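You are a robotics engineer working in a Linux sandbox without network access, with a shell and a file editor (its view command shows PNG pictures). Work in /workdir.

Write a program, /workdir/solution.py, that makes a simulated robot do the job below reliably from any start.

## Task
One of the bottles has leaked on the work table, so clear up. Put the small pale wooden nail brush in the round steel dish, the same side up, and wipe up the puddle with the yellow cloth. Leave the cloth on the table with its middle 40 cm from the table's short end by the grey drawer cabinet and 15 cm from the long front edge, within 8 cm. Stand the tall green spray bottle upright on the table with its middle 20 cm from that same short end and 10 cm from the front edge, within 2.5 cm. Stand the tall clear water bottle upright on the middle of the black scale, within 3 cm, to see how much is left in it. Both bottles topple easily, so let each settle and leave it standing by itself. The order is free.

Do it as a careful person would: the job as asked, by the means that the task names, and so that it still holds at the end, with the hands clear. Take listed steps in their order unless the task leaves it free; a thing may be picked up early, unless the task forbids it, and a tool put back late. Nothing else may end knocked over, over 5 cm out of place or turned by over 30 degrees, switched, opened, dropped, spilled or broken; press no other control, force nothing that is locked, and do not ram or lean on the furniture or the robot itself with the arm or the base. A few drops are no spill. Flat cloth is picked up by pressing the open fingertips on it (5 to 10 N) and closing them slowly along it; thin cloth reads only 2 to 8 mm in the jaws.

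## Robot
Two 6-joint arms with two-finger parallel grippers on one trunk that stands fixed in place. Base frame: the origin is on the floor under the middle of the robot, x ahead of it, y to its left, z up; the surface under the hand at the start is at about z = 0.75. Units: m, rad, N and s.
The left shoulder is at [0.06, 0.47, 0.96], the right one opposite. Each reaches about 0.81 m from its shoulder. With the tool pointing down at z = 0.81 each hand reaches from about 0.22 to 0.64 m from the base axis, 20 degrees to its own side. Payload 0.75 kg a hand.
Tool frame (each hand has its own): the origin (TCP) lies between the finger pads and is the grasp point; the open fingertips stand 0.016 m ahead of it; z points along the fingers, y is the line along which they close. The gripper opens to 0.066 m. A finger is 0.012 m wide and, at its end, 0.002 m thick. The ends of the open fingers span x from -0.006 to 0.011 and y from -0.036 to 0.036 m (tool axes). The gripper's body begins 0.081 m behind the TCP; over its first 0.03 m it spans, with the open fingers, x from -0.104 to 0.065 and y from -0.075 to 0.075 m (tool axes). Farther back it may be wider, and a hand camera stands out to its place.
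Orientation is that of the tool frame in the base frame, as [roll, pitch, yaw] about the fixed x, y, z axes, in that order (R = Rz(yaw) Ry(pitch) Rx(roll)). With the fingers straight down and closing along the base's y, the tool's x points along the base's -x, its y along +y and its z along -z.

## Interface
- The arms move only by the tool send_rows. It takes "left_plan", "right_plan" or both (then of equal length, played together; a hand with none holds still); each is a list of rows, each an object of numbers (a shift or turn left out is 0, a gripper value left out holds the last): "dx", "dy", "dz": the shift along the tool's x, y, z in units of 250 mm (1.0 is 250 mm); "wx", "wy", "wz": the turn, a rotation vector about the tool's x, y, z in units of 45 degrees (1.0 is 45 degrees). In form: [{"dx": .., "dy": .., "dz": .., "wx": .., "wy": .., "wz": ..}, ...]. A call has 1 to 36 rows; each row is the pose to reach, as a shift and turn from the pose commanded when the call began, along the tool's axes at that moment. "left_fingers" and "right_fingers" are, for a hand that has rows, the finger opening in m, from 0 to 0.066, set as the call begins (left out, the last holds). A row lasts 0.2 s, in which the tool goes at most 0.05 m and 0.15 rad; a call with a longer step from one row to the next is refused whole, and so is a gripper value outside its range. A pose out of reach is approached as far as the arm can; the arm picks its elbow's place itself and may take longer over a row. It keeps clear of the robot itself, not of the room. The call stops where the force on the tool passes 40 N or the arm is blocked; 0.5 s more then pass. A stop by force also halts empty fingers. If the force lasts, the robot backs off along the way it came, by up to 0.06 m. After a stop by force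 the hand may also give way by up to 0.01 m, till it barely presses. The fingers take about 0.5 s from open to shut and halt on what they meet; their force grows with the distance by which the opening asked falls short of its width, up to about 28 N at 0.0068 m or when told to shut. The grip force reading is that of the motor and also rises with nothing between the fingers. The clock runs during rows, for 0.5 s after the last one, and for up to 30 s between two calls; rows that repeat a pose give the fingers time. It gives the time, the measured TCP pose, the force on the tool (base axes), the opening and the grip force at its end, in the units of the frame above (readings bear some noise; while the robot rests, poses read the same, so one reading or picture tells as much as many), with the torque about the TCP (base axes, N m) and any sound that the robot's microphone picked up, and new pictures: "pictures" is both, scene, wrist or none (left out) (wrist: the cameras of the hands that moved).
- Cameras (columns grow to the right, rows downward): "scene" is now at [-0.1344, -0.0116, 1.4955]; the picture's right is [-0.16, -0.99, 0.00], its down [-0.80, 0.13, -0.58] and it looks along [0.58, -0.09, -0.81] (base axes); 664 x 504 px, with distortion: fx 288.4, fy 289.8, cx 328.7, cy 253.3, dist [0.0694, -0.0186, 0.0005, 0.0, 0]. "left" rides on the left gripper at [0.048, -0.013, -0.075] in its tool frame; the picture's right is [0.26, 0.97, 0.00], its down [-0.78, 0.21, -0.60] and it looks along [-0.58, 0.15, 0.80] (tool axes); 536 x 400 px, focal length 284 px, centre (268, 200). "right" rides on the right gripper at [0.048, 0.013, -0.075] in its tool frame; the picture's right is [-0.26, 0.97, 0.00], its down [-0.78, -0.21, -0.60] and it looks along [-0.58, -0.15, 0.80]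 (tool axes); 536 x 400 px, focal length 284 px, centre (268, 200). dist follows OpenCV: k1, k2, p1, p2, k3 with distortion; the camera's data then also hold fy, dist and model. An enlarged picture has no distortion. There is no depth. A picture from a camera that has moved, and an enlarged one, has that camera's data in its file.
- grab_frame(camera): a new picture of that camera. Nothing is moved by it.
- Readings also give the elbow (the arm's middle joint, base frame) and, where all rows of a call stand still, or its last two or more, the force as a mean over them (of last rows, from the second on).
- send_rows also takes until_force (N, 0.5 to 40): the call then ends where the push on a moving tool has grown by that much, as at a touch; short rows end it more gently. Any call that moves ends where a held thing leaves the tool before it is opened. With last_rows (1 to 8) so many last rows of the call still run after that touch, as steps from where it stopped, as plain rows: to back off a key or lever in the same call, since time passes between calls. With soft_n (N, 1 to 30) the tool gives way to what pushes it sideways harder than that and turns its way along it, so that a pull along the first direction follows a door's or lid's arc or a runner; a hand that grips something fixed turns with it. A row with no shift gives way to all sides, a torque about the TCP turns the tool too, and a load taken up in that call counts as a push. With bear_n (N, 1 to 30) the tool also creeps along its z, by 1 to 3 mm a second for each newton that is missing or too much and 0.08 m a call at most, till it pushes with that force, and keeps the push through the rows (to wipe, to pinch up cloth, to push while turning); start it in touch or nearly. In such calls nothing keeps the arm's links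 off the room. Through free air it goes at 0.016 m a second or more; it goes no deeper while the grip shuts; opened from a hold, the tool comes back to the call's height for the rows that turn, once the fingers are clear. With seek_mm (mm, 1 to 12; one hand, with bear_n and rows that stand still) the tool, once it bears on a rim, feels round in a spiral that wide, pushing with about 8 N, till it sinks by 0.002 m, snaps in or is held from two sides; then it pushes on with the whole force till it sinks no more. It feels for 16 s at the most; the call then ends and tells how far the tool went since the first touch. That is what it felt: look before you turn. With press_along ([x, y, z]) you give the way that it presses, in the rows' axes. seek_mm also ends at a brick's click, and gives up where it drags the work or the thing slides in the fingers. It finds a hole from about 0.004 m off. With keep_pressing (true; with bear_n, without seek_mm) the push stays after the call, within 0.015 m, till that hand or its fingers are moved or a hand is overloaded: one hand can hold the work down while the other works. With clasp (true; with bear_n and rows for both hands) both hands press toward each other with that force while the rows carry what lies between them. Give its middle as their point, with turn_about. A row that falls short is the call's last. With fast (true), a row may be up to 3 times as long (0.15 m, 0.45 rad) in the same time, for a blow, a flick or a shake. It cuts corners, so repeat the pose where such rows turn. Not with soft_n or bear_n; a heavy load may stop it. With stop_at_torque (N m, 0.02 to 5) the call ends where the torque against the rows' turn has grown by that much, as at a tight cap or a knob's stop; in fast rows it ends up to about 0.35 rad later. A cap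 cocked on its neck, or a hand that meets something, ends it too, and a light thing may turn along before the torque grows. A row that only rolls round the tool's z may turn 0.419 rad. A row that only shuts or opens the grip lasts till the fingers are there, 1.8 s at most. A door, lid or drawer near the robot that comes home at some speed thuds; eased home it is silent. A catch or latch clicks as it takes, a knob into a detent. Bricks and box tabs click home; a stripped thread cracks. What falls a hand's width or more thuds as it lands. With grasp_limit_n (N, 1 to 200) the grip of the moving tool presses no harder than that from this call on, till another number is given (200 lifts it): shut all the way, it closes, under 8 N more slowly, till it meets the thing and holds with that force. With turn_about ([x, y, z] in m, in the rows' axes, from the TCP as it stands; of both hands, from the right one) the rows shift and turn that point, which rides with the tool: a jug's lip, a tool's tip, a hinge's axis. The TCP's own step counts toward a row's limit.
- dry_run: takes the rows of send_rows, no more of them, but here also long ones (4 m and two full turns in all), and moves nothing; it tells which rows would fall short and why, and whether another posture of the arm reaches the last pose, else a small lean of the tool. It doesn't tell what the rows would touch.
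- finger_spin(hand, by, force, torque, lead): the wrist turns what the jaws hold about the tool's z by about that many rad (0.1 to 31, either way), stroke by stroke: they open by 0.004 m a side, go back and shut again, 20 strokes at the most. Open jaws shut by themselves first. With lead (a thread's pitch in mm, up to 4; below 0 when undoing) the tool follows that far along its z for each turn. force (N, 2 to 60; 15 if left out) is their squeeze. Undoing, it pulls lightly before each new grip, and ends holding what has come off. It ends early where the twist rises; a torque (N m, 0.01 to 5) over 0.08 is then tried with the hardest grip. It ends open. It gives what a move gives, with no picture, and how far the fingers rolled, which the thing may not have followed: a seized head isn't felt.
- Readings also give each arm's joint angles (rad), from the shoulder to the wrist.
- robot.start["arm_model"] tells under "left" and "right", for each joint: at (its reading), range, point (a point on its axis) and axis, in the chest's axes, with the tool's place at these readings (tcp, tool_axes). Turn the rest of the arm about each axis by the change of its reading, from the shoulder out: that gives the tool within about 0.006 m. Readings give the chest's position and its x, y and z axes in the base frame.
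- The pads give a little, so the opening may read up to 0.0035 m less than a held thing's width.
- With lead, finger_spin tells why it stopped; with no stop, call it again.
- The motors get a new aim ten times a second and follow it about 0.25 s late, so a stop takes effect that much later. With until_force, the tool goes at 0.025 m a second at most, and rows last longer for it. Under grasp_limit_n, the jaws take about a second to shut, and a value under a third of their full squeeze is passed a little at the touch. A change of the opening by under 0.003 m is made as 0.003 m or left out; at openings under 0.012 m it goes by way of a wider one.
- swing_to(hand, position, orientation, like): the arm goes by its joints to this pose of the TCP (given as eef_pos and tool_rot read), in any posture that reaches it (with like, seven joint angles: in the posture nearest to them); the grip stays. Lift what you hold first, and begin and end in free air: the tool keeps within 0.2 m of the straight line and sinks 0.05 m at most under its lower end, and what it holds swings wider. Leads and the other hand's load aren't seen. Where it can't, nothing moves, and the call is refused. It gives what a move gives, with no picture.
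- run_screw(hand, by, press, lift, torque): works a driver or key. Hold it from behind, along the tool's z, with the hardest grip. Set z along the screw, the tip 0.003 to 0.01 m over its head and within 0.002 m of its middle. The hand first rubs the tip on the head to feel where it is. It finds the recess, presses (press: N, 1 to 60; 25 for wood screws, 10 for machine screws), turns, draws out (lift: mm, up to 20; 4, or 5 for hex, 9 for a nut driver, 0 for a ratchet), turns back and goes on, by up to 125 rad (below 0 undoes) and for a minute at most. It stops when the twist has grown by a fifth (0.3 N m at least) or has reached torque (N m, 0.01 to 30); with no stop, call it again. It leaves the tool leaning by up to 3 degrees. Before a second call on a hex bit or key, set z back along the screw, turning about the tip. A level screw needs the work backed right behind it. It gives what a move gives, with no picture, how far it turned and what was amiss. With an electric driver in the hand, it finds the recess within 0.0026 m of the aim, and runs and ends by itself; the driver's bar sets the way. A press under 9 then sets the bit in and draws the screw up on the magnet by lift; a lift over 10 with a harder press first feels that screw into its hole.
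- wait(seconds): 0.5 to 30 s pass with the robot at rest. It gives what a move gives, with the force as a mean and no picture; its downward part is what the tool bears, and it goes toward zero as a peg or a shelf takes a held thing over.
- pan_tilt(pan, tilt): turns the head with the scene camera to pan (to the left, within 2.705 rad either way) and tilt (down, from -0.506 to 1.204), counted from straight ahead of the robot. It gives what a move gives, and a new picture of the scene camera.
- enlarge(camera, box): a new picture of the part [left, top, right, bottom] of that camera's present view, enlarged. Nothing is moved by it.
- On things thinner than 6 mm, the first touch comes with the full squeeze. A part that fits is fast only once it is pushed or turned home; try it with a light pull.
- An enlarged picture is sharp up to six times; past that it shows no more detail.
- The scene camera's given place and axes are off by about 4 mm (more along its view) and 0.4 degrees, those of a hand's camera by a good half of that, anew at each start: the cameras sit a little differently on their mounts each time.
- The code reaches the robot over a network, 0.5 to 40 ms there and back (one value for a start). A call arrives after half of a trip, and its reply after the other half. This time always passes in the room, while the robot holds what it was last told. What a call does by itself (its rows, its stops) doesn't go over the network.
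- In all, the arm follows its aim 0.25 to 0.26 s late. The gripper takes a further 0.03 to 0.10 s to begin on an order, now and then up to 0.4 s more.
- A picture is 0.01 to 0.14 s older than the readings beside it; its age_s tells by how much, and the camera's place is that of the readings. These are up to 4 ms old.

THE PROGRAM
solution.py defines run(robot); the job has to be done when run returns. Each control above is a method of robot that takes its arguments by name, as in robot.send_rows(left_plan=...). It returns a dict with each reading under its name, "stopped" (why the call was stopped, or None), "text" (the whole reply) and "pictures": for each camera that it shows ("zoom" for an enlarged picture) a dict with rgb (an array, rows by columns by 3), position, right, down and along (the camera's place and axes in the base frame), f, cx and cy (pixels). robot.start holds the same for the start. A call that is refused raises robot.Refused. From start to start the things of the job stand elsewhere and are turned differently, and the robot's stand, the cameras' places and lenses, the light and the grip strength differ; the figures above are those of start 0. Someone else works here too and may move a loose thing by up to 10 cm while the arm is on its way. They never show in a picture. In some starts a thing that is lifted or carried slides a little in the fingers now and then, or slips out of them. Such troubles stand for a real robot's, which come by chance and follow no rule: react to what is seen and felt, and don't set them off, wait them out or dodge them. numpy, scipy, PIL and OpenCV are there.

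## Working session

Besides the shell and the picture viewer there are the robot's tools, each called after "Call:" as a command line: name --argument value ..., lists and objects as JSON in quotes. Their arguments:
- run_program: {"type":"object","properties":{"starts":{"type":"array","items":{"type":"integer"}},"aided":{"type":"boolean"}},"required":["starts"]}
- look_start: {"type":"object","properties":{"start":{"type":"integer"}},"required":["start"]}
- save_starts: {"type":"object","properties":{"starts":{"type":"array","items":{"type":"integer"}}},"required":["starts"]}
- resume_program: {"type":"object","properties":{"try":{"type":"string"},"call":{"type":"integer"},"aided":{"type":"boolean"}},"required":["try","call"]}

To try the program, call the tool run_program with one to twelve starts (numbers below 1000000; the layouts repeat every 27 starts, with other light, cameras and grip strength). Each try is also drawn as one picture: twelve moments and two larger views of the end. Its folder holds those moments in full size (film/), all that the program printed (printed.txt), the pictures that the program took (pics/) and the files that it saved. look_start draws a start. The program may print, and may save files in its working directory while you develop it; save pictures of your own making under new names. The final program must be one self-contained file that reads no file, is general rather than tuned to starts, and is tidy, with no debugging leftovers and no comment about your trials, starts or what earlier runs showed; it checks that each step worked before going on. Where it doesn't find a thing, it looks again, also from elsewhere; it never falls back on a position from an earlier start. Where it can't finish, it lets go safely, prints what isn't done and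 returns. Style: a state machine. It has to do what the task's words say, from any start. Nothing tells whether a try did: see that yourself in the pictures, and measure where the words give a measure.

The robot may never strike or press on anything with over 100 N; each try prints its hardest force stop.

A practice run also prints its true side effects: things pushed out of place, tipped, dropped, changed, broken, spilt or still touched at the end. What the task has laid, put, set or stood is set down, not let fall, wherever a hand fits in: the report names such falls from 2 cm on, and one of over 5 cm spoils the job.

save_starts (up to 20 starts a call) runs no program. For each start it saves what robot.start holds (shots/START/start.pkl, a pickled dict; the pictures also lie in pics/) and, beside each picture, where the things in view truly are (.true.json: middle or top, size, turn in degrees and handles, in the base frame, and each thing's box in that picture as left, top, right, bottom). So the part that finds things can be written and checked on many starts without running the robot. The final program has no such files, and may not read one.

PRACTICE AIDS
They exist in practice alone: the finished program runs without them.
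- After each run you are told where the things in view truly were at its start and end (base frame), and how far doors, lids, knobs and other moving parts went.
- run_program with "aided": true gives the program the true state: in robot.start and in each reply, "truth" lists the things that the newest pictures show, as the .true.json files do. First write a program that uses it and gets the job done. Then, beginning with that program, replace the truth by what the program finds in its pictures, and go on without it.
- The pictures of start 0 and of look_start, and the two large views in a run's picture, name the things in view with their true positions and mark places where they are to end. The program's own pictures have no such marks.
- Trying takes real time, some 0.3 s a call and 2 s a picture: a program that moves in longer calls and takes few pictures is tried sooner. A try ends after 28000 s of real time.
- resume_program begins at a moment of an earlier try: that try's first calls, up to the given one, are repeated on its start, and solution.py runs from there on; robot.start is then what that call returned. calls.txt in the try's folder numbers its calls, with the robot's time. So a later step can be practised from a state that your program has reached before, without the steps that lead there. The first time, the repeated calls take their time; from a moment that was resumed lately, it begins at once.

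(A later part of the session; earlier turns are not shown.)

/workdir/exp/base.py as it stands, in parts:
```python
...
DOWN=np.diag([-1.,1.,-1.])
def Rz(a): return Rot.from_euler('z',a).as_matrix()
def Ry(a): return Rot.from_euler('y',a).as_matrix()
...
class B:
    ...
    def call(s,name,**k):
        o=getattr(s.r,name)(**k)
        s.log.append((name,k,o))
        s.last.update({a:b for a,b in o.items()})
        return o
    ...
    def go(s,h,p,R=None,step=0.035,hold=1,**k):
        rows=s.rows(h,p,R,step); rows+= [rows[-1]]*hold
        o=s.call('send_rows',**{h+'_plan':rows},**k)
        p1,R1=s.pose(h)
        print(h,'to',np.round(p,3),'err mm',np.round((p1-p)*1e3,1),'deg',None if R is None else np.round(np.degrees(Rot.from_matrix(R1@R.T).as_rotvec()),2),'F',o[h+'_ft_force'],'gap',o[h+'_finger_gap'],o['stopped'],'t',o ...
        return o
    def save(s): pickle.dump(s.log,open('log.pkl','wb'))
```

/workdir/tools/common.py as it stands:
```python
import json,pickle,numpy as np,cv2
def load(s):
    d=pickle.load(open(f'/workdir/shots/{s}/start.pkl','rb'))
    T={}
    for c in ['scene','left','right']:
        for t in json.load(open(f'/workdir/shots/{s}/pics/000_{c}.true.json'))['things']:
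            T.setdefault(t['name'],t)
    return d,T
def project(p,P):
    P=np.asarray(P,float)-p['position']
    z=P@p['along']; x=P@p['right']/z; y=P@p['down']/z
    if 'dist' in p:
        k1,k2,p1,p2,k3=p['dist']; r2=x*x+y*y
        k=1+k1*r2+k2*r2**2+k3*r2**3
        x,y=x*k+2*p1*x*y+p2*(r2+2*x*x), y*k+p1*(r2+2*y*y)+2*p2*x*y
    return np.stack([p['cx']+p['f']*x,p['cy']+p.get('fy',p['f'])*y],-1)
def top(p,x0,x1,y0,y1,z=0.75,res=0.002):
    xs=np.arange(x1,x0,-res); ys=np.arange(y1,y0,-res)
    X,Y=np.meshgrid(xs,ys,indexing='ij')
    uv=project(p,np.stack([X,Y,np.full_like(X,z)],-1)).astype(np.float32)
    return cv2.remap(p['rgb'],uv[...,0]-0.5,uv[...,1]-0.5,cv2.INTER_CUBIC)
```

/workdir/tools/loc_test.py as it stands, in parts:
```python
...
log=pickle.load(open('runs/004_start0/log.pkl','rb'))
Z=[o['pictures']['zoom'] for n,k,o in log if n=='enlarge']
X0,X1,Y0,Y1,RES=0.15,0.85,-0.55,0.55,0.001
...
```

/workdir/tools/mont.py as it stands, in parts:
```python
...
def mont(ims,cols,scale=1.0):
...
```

View /workdir/v/b.png

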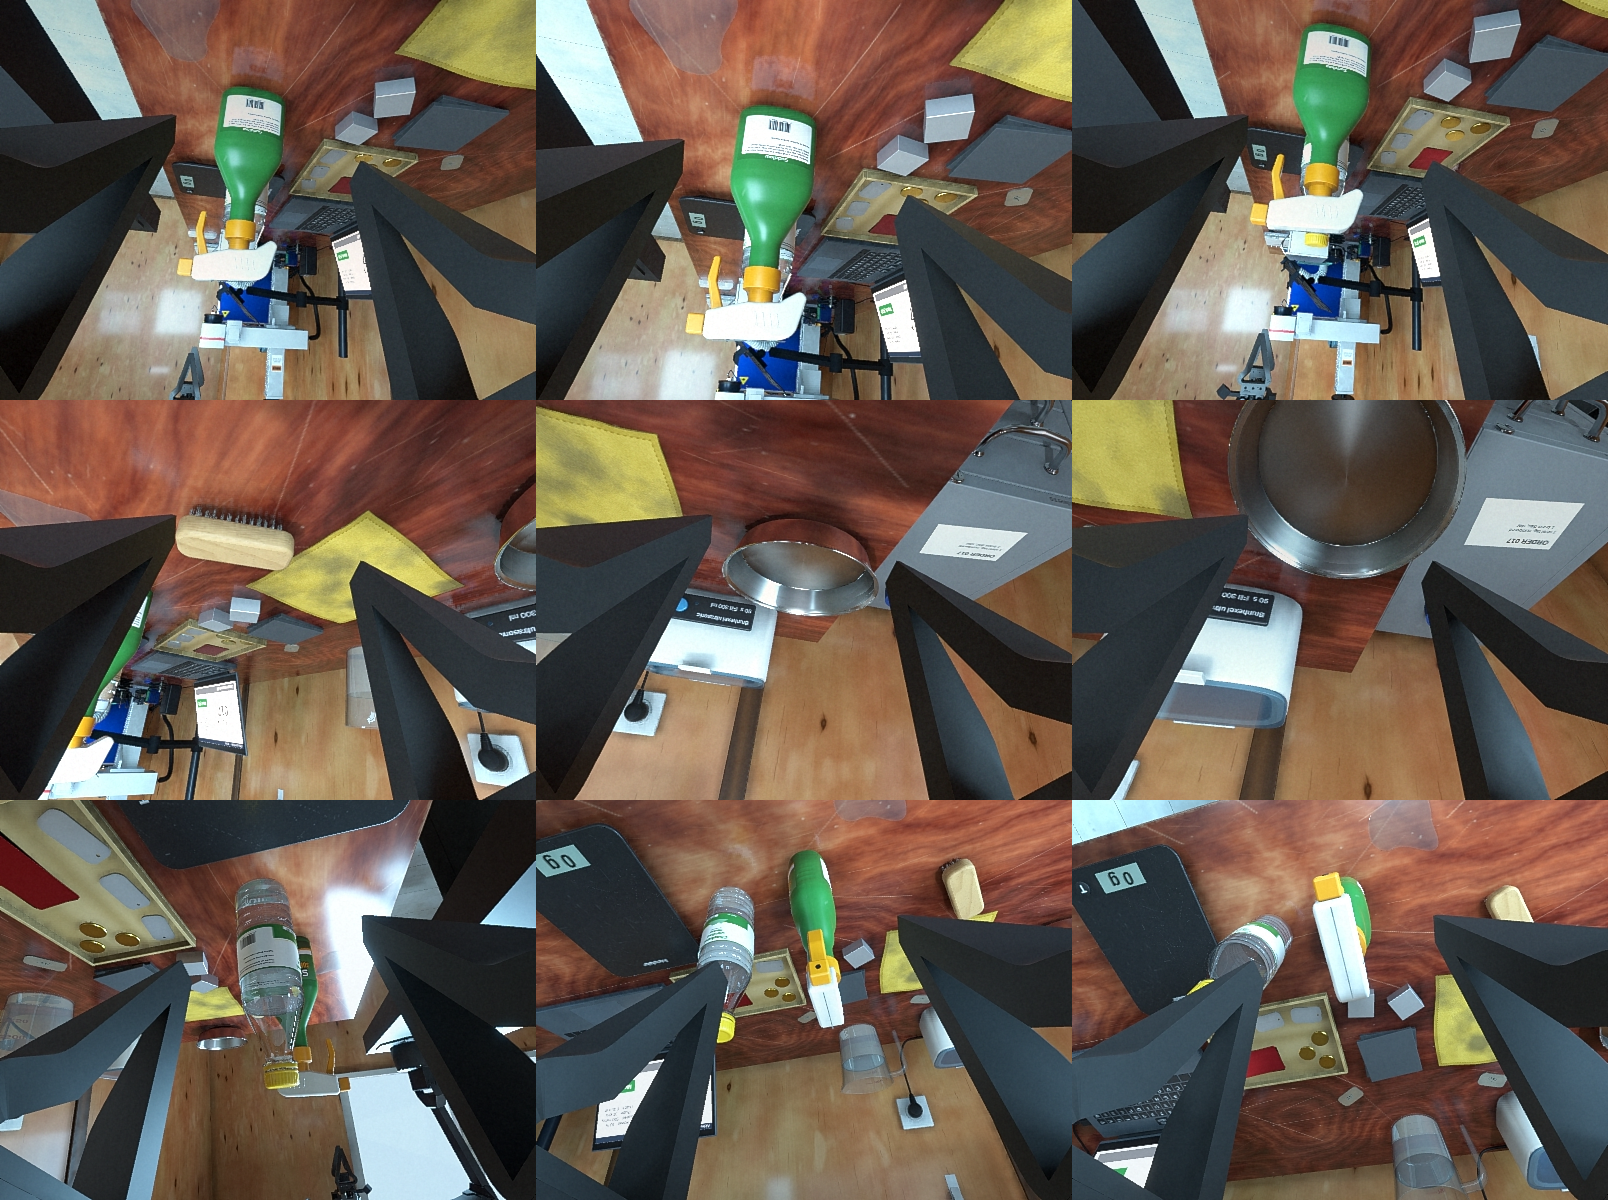

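```bash
cd /workdir; cat > tools/meas.py <<'E'
import sys; sys.path.insert(0,'tools')
from common import *; from mont import mont
from scipy.spatial.transform import Rotation as Rot
from scipy.optimize import least_squares
log=pickle.load(open('runs/005_start0/log.pkl','rb'))
Z=[o['pictures']['zoom'] for n,k,o in log if n=='enlarge']
X0,X1,Y0,Y1,RES=0.15,0.85,-0.55,0.55,0.001
def topm(p):
    xs=np.arange(X1,X0,-RES); ys=np.arange(Y1,Y0,-RES)
    X,Y=np.meshgrid(xs,ys,indexing='ij')
    return samp(p,np.stack([X,Y,np.full_like(X,0.75)],-1))
def samp(p,P):
    uv=project(p,P).astype(np.float32)
    h,w=p['rgb'].shape[:2]
    ok=((P-p['position'])@p['along']>0.01)&(uv[...,0]>1)&(uv[...,0]<w-1)&(uv[...,1]>1)&(uv[...,1]<h-1)
    im=cv2.remap(p['rgb'],uv[...,0]-0.5,uv[...,1]-0.5,cv2.INTER_CUBIC); im[~ok]=0
    return im,ok
M,ok=topm(Z[0])
for z in Z[1:3]:
    m,o=topm(z); M[o]=m[o]
sift=cv2.SIFT_create(contrastThreshold=0.01)
def g(im): return cv2.createCLAHE(2.0,(12,12)).apply(cv2.cvtColor(im,cv2.COLOR_RGB2GRAY))
km,dm=sift.detectAndCompute(g(M),None)
def xy(pts): return np.c_[X1-pts[:,1]*RES,Y1-pts[:,0]*RES,np.full(len(pts),0.75)]
def moved(p,x):
    R=Rot.from_rotvec(x[:3]).as_matrix(); q=dict(p)
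    for k in('right','down','along'): q[k]=R@p[k]
    q['position']=p['position']+x[3:]; return q
out=[]
for i,(n,k,o) in enumerate(log):
    for h in('left','right'):
        p=o.get('pictures',{}).get(h)
        if not p or i==0: continue
        im,ok=topm(p)
        kk,dd=sift.detectAndCompute(g(im),cv2.erode(ok.astype(np.uint8),np.ones((9,9))))
        ms=[a for a,b in cv2.BFMatcher().knnMatch(dd,dm,k=2) if a.distance<0.85*b.distance]
        A=xy(np.array([kk[m.queryIdx].pt for m in ms])); Bm=xy(np.array([km[m.trainIdx].pt for m in ms]))
        s=np.linalg.norm(A-Bm,axis=1)<0.08; A=A[s];Bm=Bm[s]
        uv=project(p,A)
        H,inl=cv2.findHomography(Bm[:,:2],uv,cv2.RANSAC,2.0); inl=inl[:,0]>0
        r=least_squares(lambda x:(project(moved(p,x),Bm[inl])-uv[inl]).ravel(),np.zeros(6),loss='soft_l1',f_scale=0.5)
        q=moved(p,r.x); out.append(q); print(i,h,inl.sum(),np.round(np.degrees(r.x[:3]),2),np.round(r.x[3:]*1e3,1))
def side(p,c,yaw,half,z0,z1,res=0.00033,off=0):
    a=np.arange(-half,half,res); z=np.arange(z1,z0,-res); A,Zz=np.meshgrid(a,z)
    d=np.array([np.cos(yaw),np.sin(yaw)]); n=np.array([-d[1],d[0]])
    P=np.stack([c[0]+A*d[0]+off*n[0],c[1]+A*d[1]+off*n[1],Zz],-1)
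    im=samp(p,P)[0][...,::-1].copy()
    for t in np.arange(-10,11):
        u=int((t*0.01+half)/res)
        cv2.line(im,(u,0),(u,im.shape[0]),(0,0,255) if t==0 else (90,90,90),1)
    for t in np.arange(0,25):
        v=int((z1-0.75-t*0.01)/res); cv2.line(im,(0,v),(im.shape[1],v),(90,90,90),1); cv2.putText(im,str(t),(0,v),0,0.4,(255,255,0))
    return im
ims=[side(out[1],(0.37,-0.065),0,0.06,0.74,0.99,off=0.013),side(out[0],(0.37,-0.065),0,0.06,0.74,0.99),side(out[5],(0.39,-0.18),0,0.06,0.74,0.99),
 np.vstack([side(out[2],(0.438,0.143),np.radians(25),0.09,0.73,0.82,off=0.018),side(out[3],(0.614,0.338),np.pi/2,0.09,0.73,0.82)])]
cv2.imwrite('v/a.png',np.hstack([np.pad(i,((0,760-i.shape[0]),(0,0),(0,0))) for i in ims]))
def topv(p,c,z,half,res=0.00033):
    a=np.arange(half,-half,-res); X,Y=np.meshgrid(a,a,indexing='ij')
    im=samp(p,np.stack([c[0]+X,c[1]+Y,z+0*X],-1))[0][...,::-1].copy()
    for t in np.arange(-10,11):
        u=int((t*0.01+half)/res)
        for a_,b_ in(((u,0),(u,999)),((0,u),(999,u))): cv2.line(im,a_,b_,(0,0,255) if t==0 else (90,90,90),1)
    return im
cv2.imwrite('v/b.png',mont([topv(out[7],(0.37,-0.065),0.975,0.08),topv(Z[2],(0.37,-0.065),0.975,0.08),topv(Z[2],(0.39,-0.18),0.966,0.08),topv(Z[1],(0.438,0.143),0.784,0.08),topv(Z[1],(0.614,0.338),0.792,0.08),topv(out[4],(0.614,0.338),0.752,0.08)],3))
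E
python3 tools/meas.py
```

```text
10 left 95 [ 0.02 -3.92 -1.35] [-2.7  2.1 -1.6]
12 left 70 [-0.19 -4.   -1.22] [-4.  -1.9 -0.3]
13 left 65 [ 1.47 -3.52 -1.83] [-4.6  3.8 -0.3]
14 left 25 [ 0.55 -1.49 -3.82] [-8.8 -1.7  0.6]
15 left 9 [10.1  -1.29 11.29] [-14.6 -92.1   9.3]
18 right 26 [-1.53 -2.41  1.56] [-0.2 -4.8 -0.5]
20 right 233 [ 0.07 -1.16  2.73] [-5.9 -1.2  2.2]
21 right 379 [ 0.69 -1.48  1.82] [-4.2  0.6  2.4]
```

View /workdir/v/a.png

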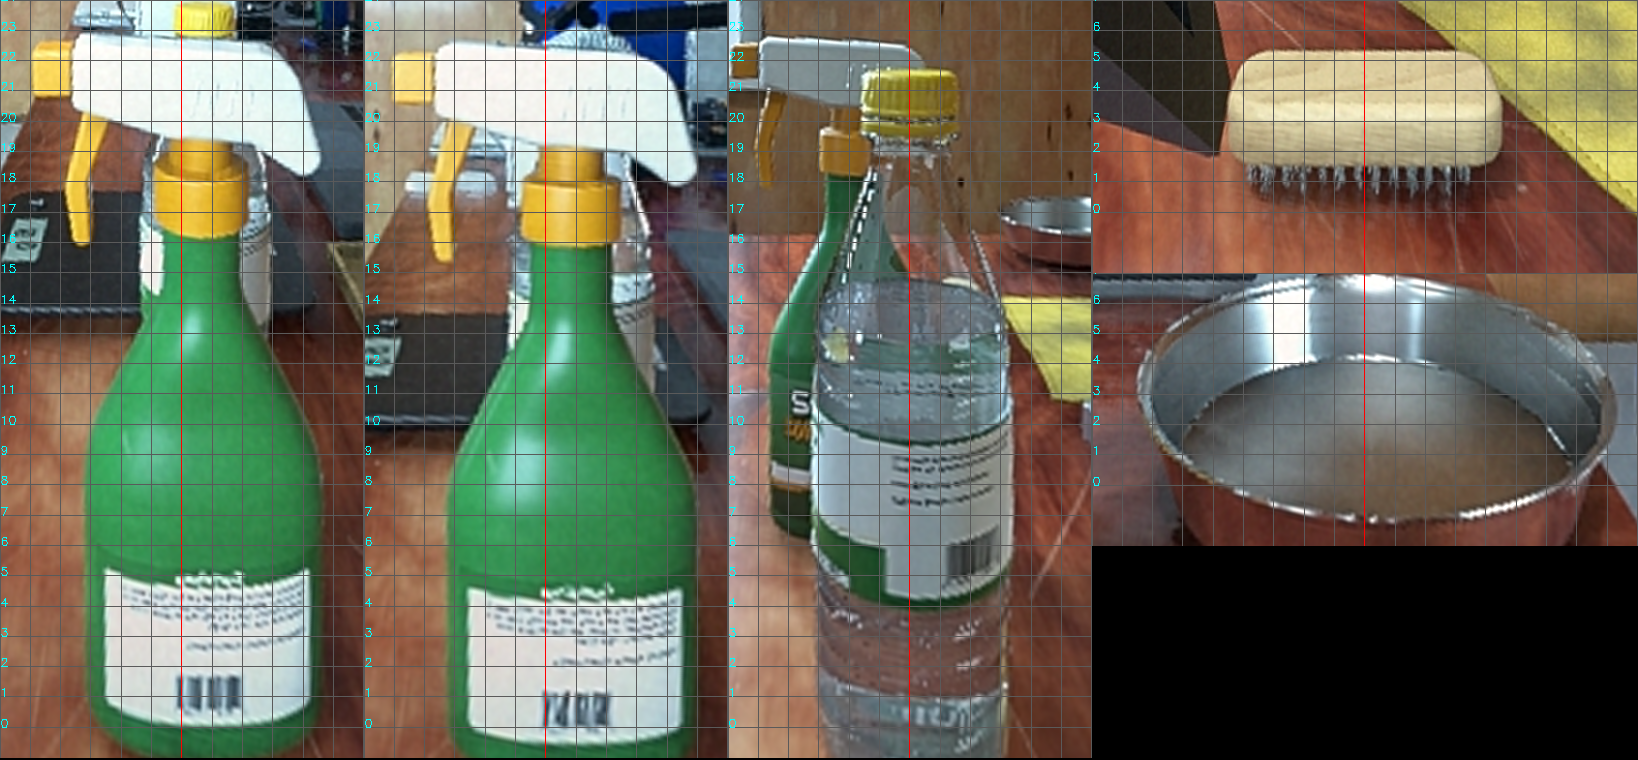

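View /workdir/v/b.png

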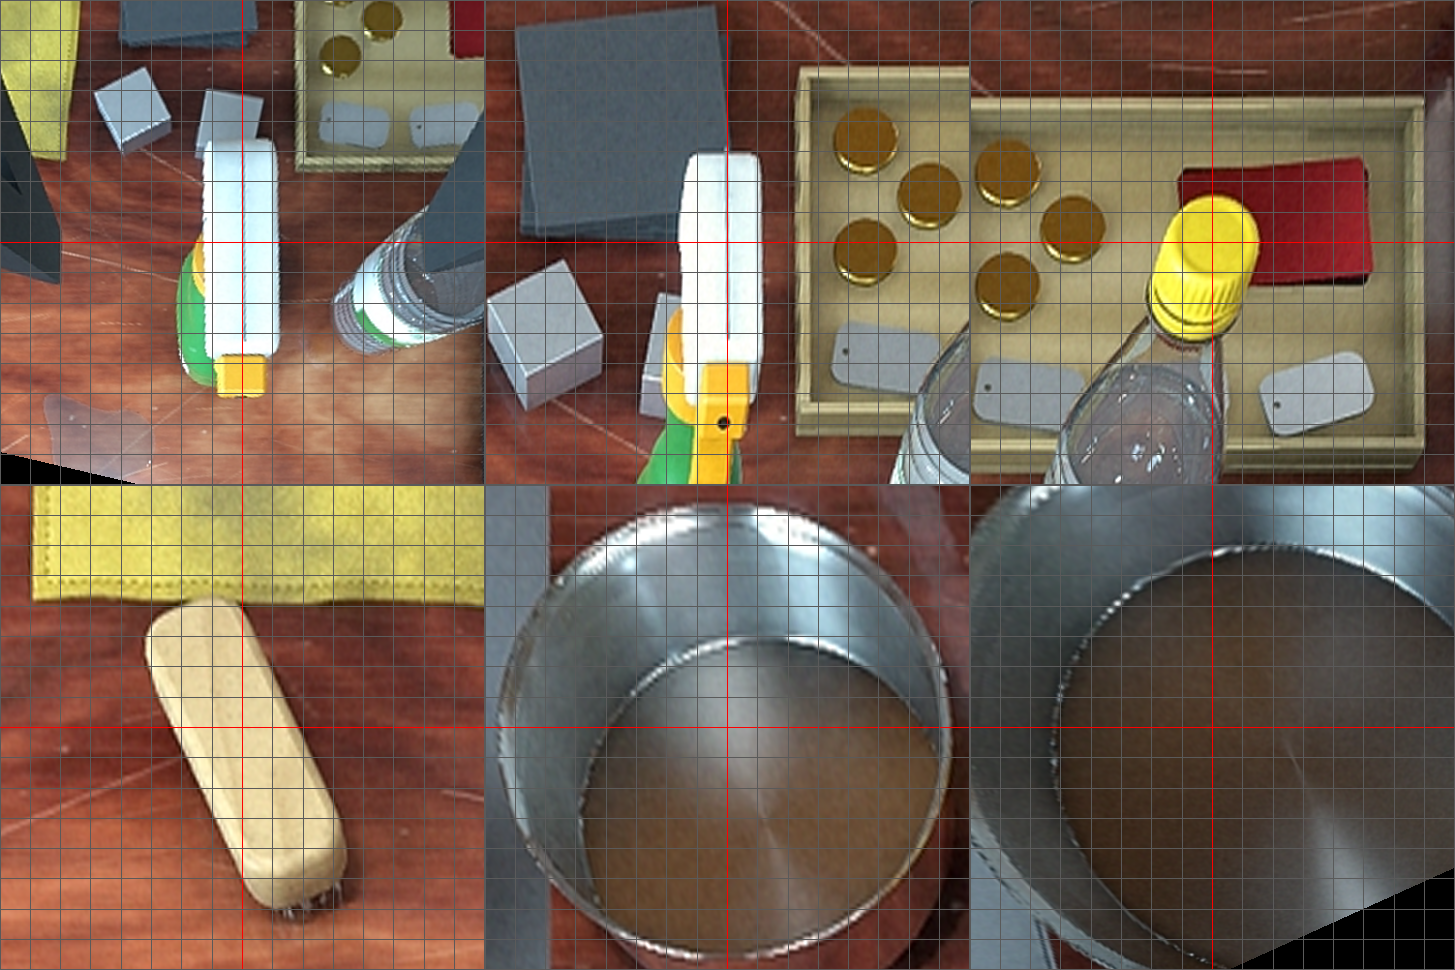

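```bash
cd /workdir; cat > tools/fric.py <<'E'
import pickle,numpy as np,sys
from scipy.spatial.transform import Rotation as Rot
np.set_printoptions(precision=4,suppress=True,linewidth=200)
log=pickle.load(open(sys.argv[1],'rb')); h=sys.argv[2]
st=log[0][2]; m=st['arm_model'][h]; chest=np.array(st['chest position'])
pts=np.array(m['point']); ax=np.array(m['axis']); at=np.array(m['at'])
def fk(q):
    R=np.eye(3); t=np.zeros(3); J=[]
    for i in range(7):
        a=R@ax[i]; c=R@pts[i]+t; J.append((a,c+chest))
        Ri=Rot.from_rotvec(ax[i]*(q[i]-at[i])).as_matrix()
        t=R@(pts[i]-Ri@pts[i])+t; R=R@Ri
    p=R@np.array(m['tcp'])+t+chest
    Jm=np.array([np.r_[np.cross(a,p-c),a] for a,c in J]).T
    return p,R@np.array(m['tool_axes']).T,Jm
def ik(p,R,q):
    q=np.array(q,float)
    for i in range(20):
        p1,R1,J=fk(q); e=np.r_[p-p1,Rot.from_matrix(R@R1.T).as_rotvec()]
        q+=np.linalg.lstsq(J,e,rcond=1e-4)[0]
    return q
def pose(o): return np.array(o[h+'_eef_pos']),Rot.from_euler('xyz',o[h+'_tool_rot']).as_matrix()
pc,Rc=pose(st)
print(pc, st[h+'_tool_rot'])
qp=np.array(st[h+'_joint angles'])
for n,k,o in log[1:]:
    if n!='send_rows' or h+'_plan' not in k: continue
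    r=k[h+'_plan'][-1]
    pc=pc+Rc@np.array([r['dx'],r['dy'],r['dz']])*0.25
    Rc=Rc@Rot.from_rotvec(np.array([r['wx'],r['wy'],r['wz']])*np.pi/4).as_matrix()
    q=np.array(o[h+'_joint angles']); pm,Rm=pose(o)
    qc=ik(pc,Rc,q); qm=ik(pm,Rm,q)
    I=[0,1,3,4,5,6]
    print('dq',np.round((q-qp)[I],2),'lag',np.round((qm-qc)[I]*1e3).astype(int),'model',np.round((qm-q)[I]*1e3).astype(int),'pos',np.round((pm-pc)*1e3,1),o[h+'_ft_force'])
    qp=q
E
python3 tools/fric.py runs/005_start0/log.pkl left
```

```text
[0.3589 0.2152 1.0096] [3.133, -0.008, -3.142]
dq [ 0.    0.   -0.29  0.    0.28  0.  ] lag [ 1  3 16  2 -8  0] model [-1  1  1  0 -1  0] pos [-0.6 -0.2 -5.8] [-6.8, 4.4, -9.5]
dq [-0.54 -0.38  0.34  0.01  0.03 -0.54] lag [-11  12   0   7  -4  -9] model [-1  0  1  1 -1  1] pos [ 3.1  1.3 -3.4] [14.2, -3.6, 8.0]
dq [ 0.46  0.32  0.03 -0.02 -0.36 -1.11] lag [ -2 -13   8   2   2   1] model [ 0  0  1  0 -2 -1] pos [-2.2  2.1  2.5] [-11.9, 9.4, -4.3]
dq [-0.05  0.07  0.22  0.68 -0.52 -0.44] lag [  4 -12  -6   0   4   3] model [-1  0 -2  0  1  0] pos [-0.6 -2.2  7.2] [1.9, -1.6, 7.0]
dq [ 0.11  0.04 -0.21 -0.11  0.08  0.25] lag [ -2 -19  21  -2  -9  -7] model [ 0  0  0 -1  0  0] pos [-2.   3.8  2.1] [-12.7, 10.9, -4.2]
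dq [-0.29 -0.02  0.47  0.12 -0.39 -0.14] lag [ 2 -5 -2  9  8 -9] model [-1  0 -1  0  0 -1] pos [-0.8 -2.3  2.7] [7.3, -4.9, 0.2]
dq [ 0.03 -0.01  0.02 -1.19 -0.15  2.15] lag [ -7 -12   7  24 -11 -24] model [0 0 0 0 0 0] pos [-0.6  0.5  2.5] [-11.1, 7.2, 2.1]
dq [-0.16  0.43 -0.88  0.45  0.68 -0.57] lag [ 4 -3 -2  7  3  6] model [-1  1  0 -1  1  1] pos [-0.6 -3.1  2. ] [-21.5, 5.3, -1.9]
dq [-0.11 -0.82  0.39  0.06  0.64 -0.14] lag [ -7  14  22   6 -16  -8] model [-1  0  0  0 -1  0] pos [  2.    0.5 -10.3] [2.1, -1.7, -8.7]
dq [ 0.46  0.43 -0.25 -0.02 -0.26  0.18] lag [ -6 -18  16   7   7  -5] model [-1  0  0  1  0 -1] pos [-4.1  4.8  2.8] [-13.1, 9.8, -6.2]
dq [ 0.04  0.02 -0.   -0.   -0.02  0.04] lag [ -6 -14   4   6   5  -6] model [ 0  0  1  0 -1  0] pos [-1.4  2.9  4.4] [-6.9, 7.5, -0.7]
dq [ 0.   -0.77  0.82 -0.16 -0.16  0.46] lag [-2  3 -3  6 -8 -4] model [-1 -1  0  0 -1 -1] pos [ 1.4 -2.2  0.4] [10.8, -7.5, 3.7]
dq [-0.03  0.01 -0.05  0.    0.03 -0.04] lag [ -2 -23  20   2 -12  -4] model [-1  0  0  1  0 -1] pos [-3.   2.  -0.9] [-7.4, 4.2, -7.6]
dq [-0.23  0.69 -0.81  0.18  0.31 -0.45] lag [-1 -8  6  5 -4  1] model [ 0 -1  0 -1  0 -1] pos [-1.4 -0.1  1.3] [-15.5, 6.1, -9.4]
dq [ 0.01 -0.    0.03  0.   -0.01  0.01] lag [ -5  27 -12   5   5  -4] model [ 0  1  1  0 -1  0] pos [ 4.1 -0.7 -6.8] [17.0, -6.1, 6.8]
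dq [ 0.04  0.01  0.   -0.01 -0.09  0.1 ] lag [ -6 -10   3   9   9 -10] model [ 0  1 -1  1  1 -1] pos [-2.6  2.   3. ] [-12.4, 7.3, -6.3]
dq [-0.05  0.04 -0.07  0.    0.03 -0.05] lag [ 0 -8  6  5 -3 -4] model [ 0  1  1  0 -1 -1] pos [-1.7 -0.5  1.6] [-17.0, 6.8, -8.6]
dq [-0.02 -0.49  0.67 -0.11 -0.35  0.1 ] lag [-1 13 -3 14  1 -3] model [-1  1 -1  0  2 -1] pos [ 0.4 -2.6 -3.4] [13.1, -6.4, 5.0]
dq [-0.03 -0.01  0.05  0.   -0.05 -0.02] lag [-4 10 -1 11 -1 -4] model [-2  0  1  1 -1 -2] pos [ 0.5 -1.  -3.1] [13.3, -7.1, 4.0]
dq [ 0.49 -0.02 -0.2  -0.07  0.22  0.22] lag [  1 -15  11   1  -3  -1] model [ 1  0 -1  0  1  1] pos [-2.4  2.1  0.7] [-4.9, 8.1, -8.1]
dq [ 0.01  0.    0.01 -0.    0.    0.01] lag [ 1  8 -6 -1  2 -2] model [2 0 0 0 1 1] pos [ 1.1 -1.3 -0.4] [8.6, -7.9, 7.9]
dq [-0.54 -0.07  0.15  0.2   0.02 -0.63] lag [-11   9  -6  10  -9 -13] model [-1 -1  1  1  0  0] pos [ 4.  -0.5 -0.1] [11.6, -4.6, 4.6]
dq [ 0.02  0.06 -0.03  0.   -0.03  0.03] lag [-18 -17  10  15   0 -19] model [-1  0  1  0 -1 -2] pos [-2.7  3.1  1.3] [-10.8, 5.8, -6.2]
dq [ 0.07  0.23 -0.28 -0.03  0.11  0.32] lag [-11 -13  12  12  -8 -10] model [-1 -1  1  0 -1  0] pos [-1.4  2.   0.6] [-12.1, 6.2, -7.8]
dq [-0.02  0.01 -0.06  0.    0.05 -0.02] lag [ -2 -15  13  11  -6  -1] model [-1  0 -1  0  1 -1] pos [-3.3 -0.1  1.1] [-12.6, 3.8, -8.9]
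dq [-0.22  0.36 -0.28  0.02 -0.01 -0.03] lag [-1 -9  4  6  7 -9] model [ 0  0  0  1  0 -1] pos [-3.  -0.3  2.5] [-17.9, 2.6, -5.4]
dq [ 0.01  0.01  0.02  0.   -0.05  0.01] lag [ -8 -10  -8   6   8 -10] model [-1  1 -2  1  1 -1] pos [0.2 2.2 6.8] [2.9, -0.2, 6.7]
dq [ 0.29 -0.6   0.45 -0.03  0.04 -0.07] lag [-16   6   4  12 -12 -13] model [-2  0  0  2  0 -2] pos [ 2.9  0.8 -2.8] [11.7, -5.8, 5.0]
dq [ 0.08  0.04 -0.06 -0.01  0.01  0.07] lag [ -8 -20  18  10  -8 -10] model [ 0  0  0  0  0 -1] pos [-3.2  2.5  0.2] [-10.0, 6.5, -10.6]
dq [ 0.15  0.81 -1.01  0.03  0.32  0.3 ] lag [ -2 -22  27   0  -9  -4] model [ 0  0  0 -1  0 -1] pos [-2.2  3.2  2.9] [-20.8, 18.1, -14.5]
dq [-0.03  0.01 -0.05  0.    0.04 -0.03] lag [  3 -21  28   1 -12   2] model [ 1 -1  1  1 -2 -1] pos [-3.5  0.4  2.3] [-23.0, 17.1, -15.3]
dq [ 0.06 -0.38  0.79 -0.17 -0.5   0.31] lag [ -7  23  -7   5   8 -12] model [ 0  1  0 -1  1  0] pos [ 2.6  0.6 -7.5] [15.0, -13.4, 6.5]
dq [ 0.04 -0.    0.02 -0.01 -0.03  0.04] lag [-4  4 -9  4  8 -8] model [ 0 -1  1  0  0  0] pos [0.9 0.2 0.8] [8.3, -7.6, 5.3]
dq [-0.08 -0.21  0.06  0.18  0.25 -0.26] lag [ -6   8   5  -3 -12  -6] model [-1  0 -3  0  2  0] pos [ 3.6  0.5 -4.3] [11.9, -11.6, 5.4]
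dq [-0.04  0.   -0.04  0.    0.03 -0.03] lag [ -6 -24  20   0  -7  -6] model [ 0 -1  0 -1  0 -2] pos [-2.8  4.8  2.2] [-11.8, 7.7, -10.4]
dq [-0.    0.84 -1.28 -0.02  0.42 -0.14] lag [  4 -53  82   3 -38  10] model [ 0 -5 13  0 -7  0] pos [-6.1  1.5  4.1] [-11.5, 8.3, -4.4]
dq [ 0.   -0.07  0.24  0.   -0.13  0.  ] lag [  1  -7  67   2 -34   2] model [ 0 -1  2  0  0  0] pos [ -0.4  -1.  -15.1] [26.7, -22.2, 12.1]
dq [-0.04 -0.23  0.3  -0.04 -0.24 -0.25] lag [  4   4  42   1 -17   7] model [ 1  0  1 -1  0  0] pos [ -1.6  -1.5 -15. ] [24.6, -19.1, 13.4]
dq [ 0.01 -0.    0.01 -0.   -0.01  0.01] lag [ -1   4  34   5 -12   0] model [-2  2 -1  2  1  1] pos [ -0.9   0.  -12.5] [23.2, -15.7, 12.2]
dq [-0.4  -0.27  0.5   0.08 -0.06 -0.21] lag [ -6  15  14   7 -11  -2] model [ 0 -1  0  1  1  0] pos [  1.6   0.7 -10.6] [20.3, -5.7, 6.2]
dq [-0.02  0.   -0.06  0.    0.04 -0.02] lag [-10 -24  39   8 -15  -6] model [-1 -1  1  0  0  0] pos [-5.3  3.7 -1.4] [-15.7, 3.2, -10.2]
dq [ 0.11 -0.06  0.09 -0.05 -0.23  0.04] lag [-14  11  14  16   1 -16] model [ 1  0 -2  0  2  0] pos [-0.3  3.2 -9.8] [20.4, -5.3, 8.9]
dq [ 0.02 -0.   -0.   -0.    0.01  0.01] lag [-13   8  34  17  -9 -14] model [ 0 -1  0  0 -1  0] pos [ -1.7   3.4 -14.9] [-0.2, 0.0, -9.4]
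dq [ 0.45 -0.05  0.1  -0.18 -0.05  0.65] lag [  3 -11  10   4  -3   6] model [ 0  0  1  0 -1 -1] pos [-3.2  0.1  1.1] [1.4, 0.1, 3.0]
dq [-0.02 -0.03  0.12  0.   -0.07 -0.01] lag [ 9 18  2  1  4 13] model [-1 -1  0  1  1  0] pos [-2.2 -3.4 -8.5] [12.8, -13.6, 5.1]
dq [ 0.06 -0.06 -0.01  0.13  0.17 -0.16] lag [  3  10  25  -8 -11  13] model [-2  0  0  1 -1 -1] pos [ -0.5   1.1 -11.5] [2.5, 0.1, -9.4]
dq [ 0.01 -0.02  0.06  0.   -0.05  0.01] lag [ 6 11 10 -6 -3  8] model [ 0 -1  1 -1  0  1] pos [-1.  -0.7 -7.1] [12.2, -13.0, 7.1]
dq [-0.11  0.33 -0.46 -0.03  0.12  0.28] lag [  5 -21  27   5  -9  -1] model [ 0  1  2 -2  0  1] pos [-5.7  0.6  1.3] [-16.2, 13.9, -10.8]
dq [ 0.01  0.01  0.   -0.   -0.02  0.02] lag [ -1 -24  15   5  -4  -1] model [ 0 -1  3  0 -2 -1] pos [-3.4  2.2  6.8] [1.6, -1.3, 7.3]
```

```bash
cd /workdir; mkdir -p src; cat > exp/collect.py <<'E'
def zoom_box(p,x0,x1,y0,y1,z1=0.75):
    P=np.array([[x,y,z] for x in(x0,x1) for y in(y0,y1) for z in (0.75,z1)])-p['position']
    z=P@p['along']; x=P@p['right']/z; y=P@p['down']/z
    k1,k2=p['dist'][:2]; r2=x*x+y*y; k=1+k1*r2+k2*r2*r2
    u=p['cx']+p['f']*x*k; v=p['cy']+p['fy']*y*k
    return [int(u.min()),int(v.min()),int(u.max())+1,int(v.max())+1]
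def HR(psi,th=0): return Rz(psi)@Ry(-th)@DOWN
def lean_for(h,p,psi):
    S=np.array([0.06,0.47 if h=='left' else -0.47,0.96])
    for th in [0,0.15,-0.15,0.3,-0.3,0.45,-0.45,0.6]:
        if np.linalg.norm(np.array(p)-0.2*HR(psi,th)[:,2]-S)<0.59: return HR(psi,th)
def run(robot):
    b=B(robot)
    T={}
    def note(o):
        tr=o.get('truth')
        for t in (tr['things'] if isinstance(tr,dict) else tr or []): T[t['name']]=t
    try:
        note(robot.start)
        for h,sg in (('left',1),('right',-1)):
            p,R=b.pose(h)
            S=np.array([0.06,0.47*sg]); d=p[:2]-S; d*=min(1,0.49/np.linalg.norm(d))
            b.go(h,[p[0],p[1],max(p[2],1.03)],DOWN)
            b.go(h,[*(S+d),1.08],DOWN)
            b.go(h,[0.33,sg*0.44,1.12],DOWN)
        o=b.call('pan_tilt',pan=0.0,tilt=0.95); sc=o['pictures']['scene']; note(o)
        for y0,y1 in ((0.18,0.60),(-0.2,0.22),(-0.56,-0.16)):
            note(b.call('enlarge',camera='scene',box=zoom_box(sc,0.16,0.82,y0,y1)))
        b.go('left',[0.32,0.33,1.05],HR(-1.57)); note(b.go('left',[0.32,0.33,1.05],HR(-1.57),pictures='wrist'))
        def hover(h,c,z,psi,back=0.02):
            S=np.array([0.06,0.47 if h=='left' else -0.47]); c=np.array(c[:2])-back*np.array([np.cos(psi),np.sin(psi)])
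            R=lean_for(h,[*c,z],psi)
            if R is None: print('no reach',h,c); return False
            d=c-S; d*=min(1,0.5/np.linalg.norm(d)); up=[*(S+d),1.06]
            b.go(h,up,R); note(b.go(h,[*c,z],R,pictures='both')); b.go(h,up,R); return True
        def az(c): return np.arctan2(c[1]-0.47,c[0]-0.06)
        t=T['soot brush']; a=az(t['centre']); psi=a+(np.radians(t['yaw'])-a+np.pi/2)%np.pi-np.pi/2
        if np.linalg.norm(np.array(t['centre'][:2])-T['surface cleaner']['centre'][:2])>0.17: hover('left',t['centre'],0.85,psi)
        c=T['yellow wiping cloth']['centre']; hover('left',np.array(c)+[-0.02,0.02,0],0.85,az(c))
        c=T['dish']['top']; hover('left',c,0.87,az(c))
        ok=hover('left',T['surface cleaner']['centre'],1.03,0)
        b.go('left',[0.33,0.44,1.12],DOWN)
        if not ok: hover('right',T['surface cleaner']['centre'],1.03,0)
        hover('right',T['water bottle']['centre'],1.03,0.8)
        note(b.go('right',[0.33,-0.44,1.12],DOWN,pictures='scene'))
    finally:
        b.save()
E
cat exp/base.py exp/collect.py > solution.py; python3 -c "
import pickle; l=pickle.load(open('runs/004_start0/log.pkl','rb')); print(type(l[0][2]['truth']), str(l[0][2]['truth'])[:300])"
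```

```text
<class 'list'> [{'name': 'soot brush', 'centre': [0.438, 0.143, 0.767], 'size': [0.095, 0.036, 0.034], 'yaw': 25.0, 'tilt': 0, 'foot_top_z': [0.75, 0.784]}, {'name': 'dish', 'top': [0.614, 0.338, 0.764], 'size': [0.094, 0.094], 'yaw': 39.0}, {'name': 'yellow wiping cloth', 'centre': [0.598, 0.128, 0.751], 'corners
```

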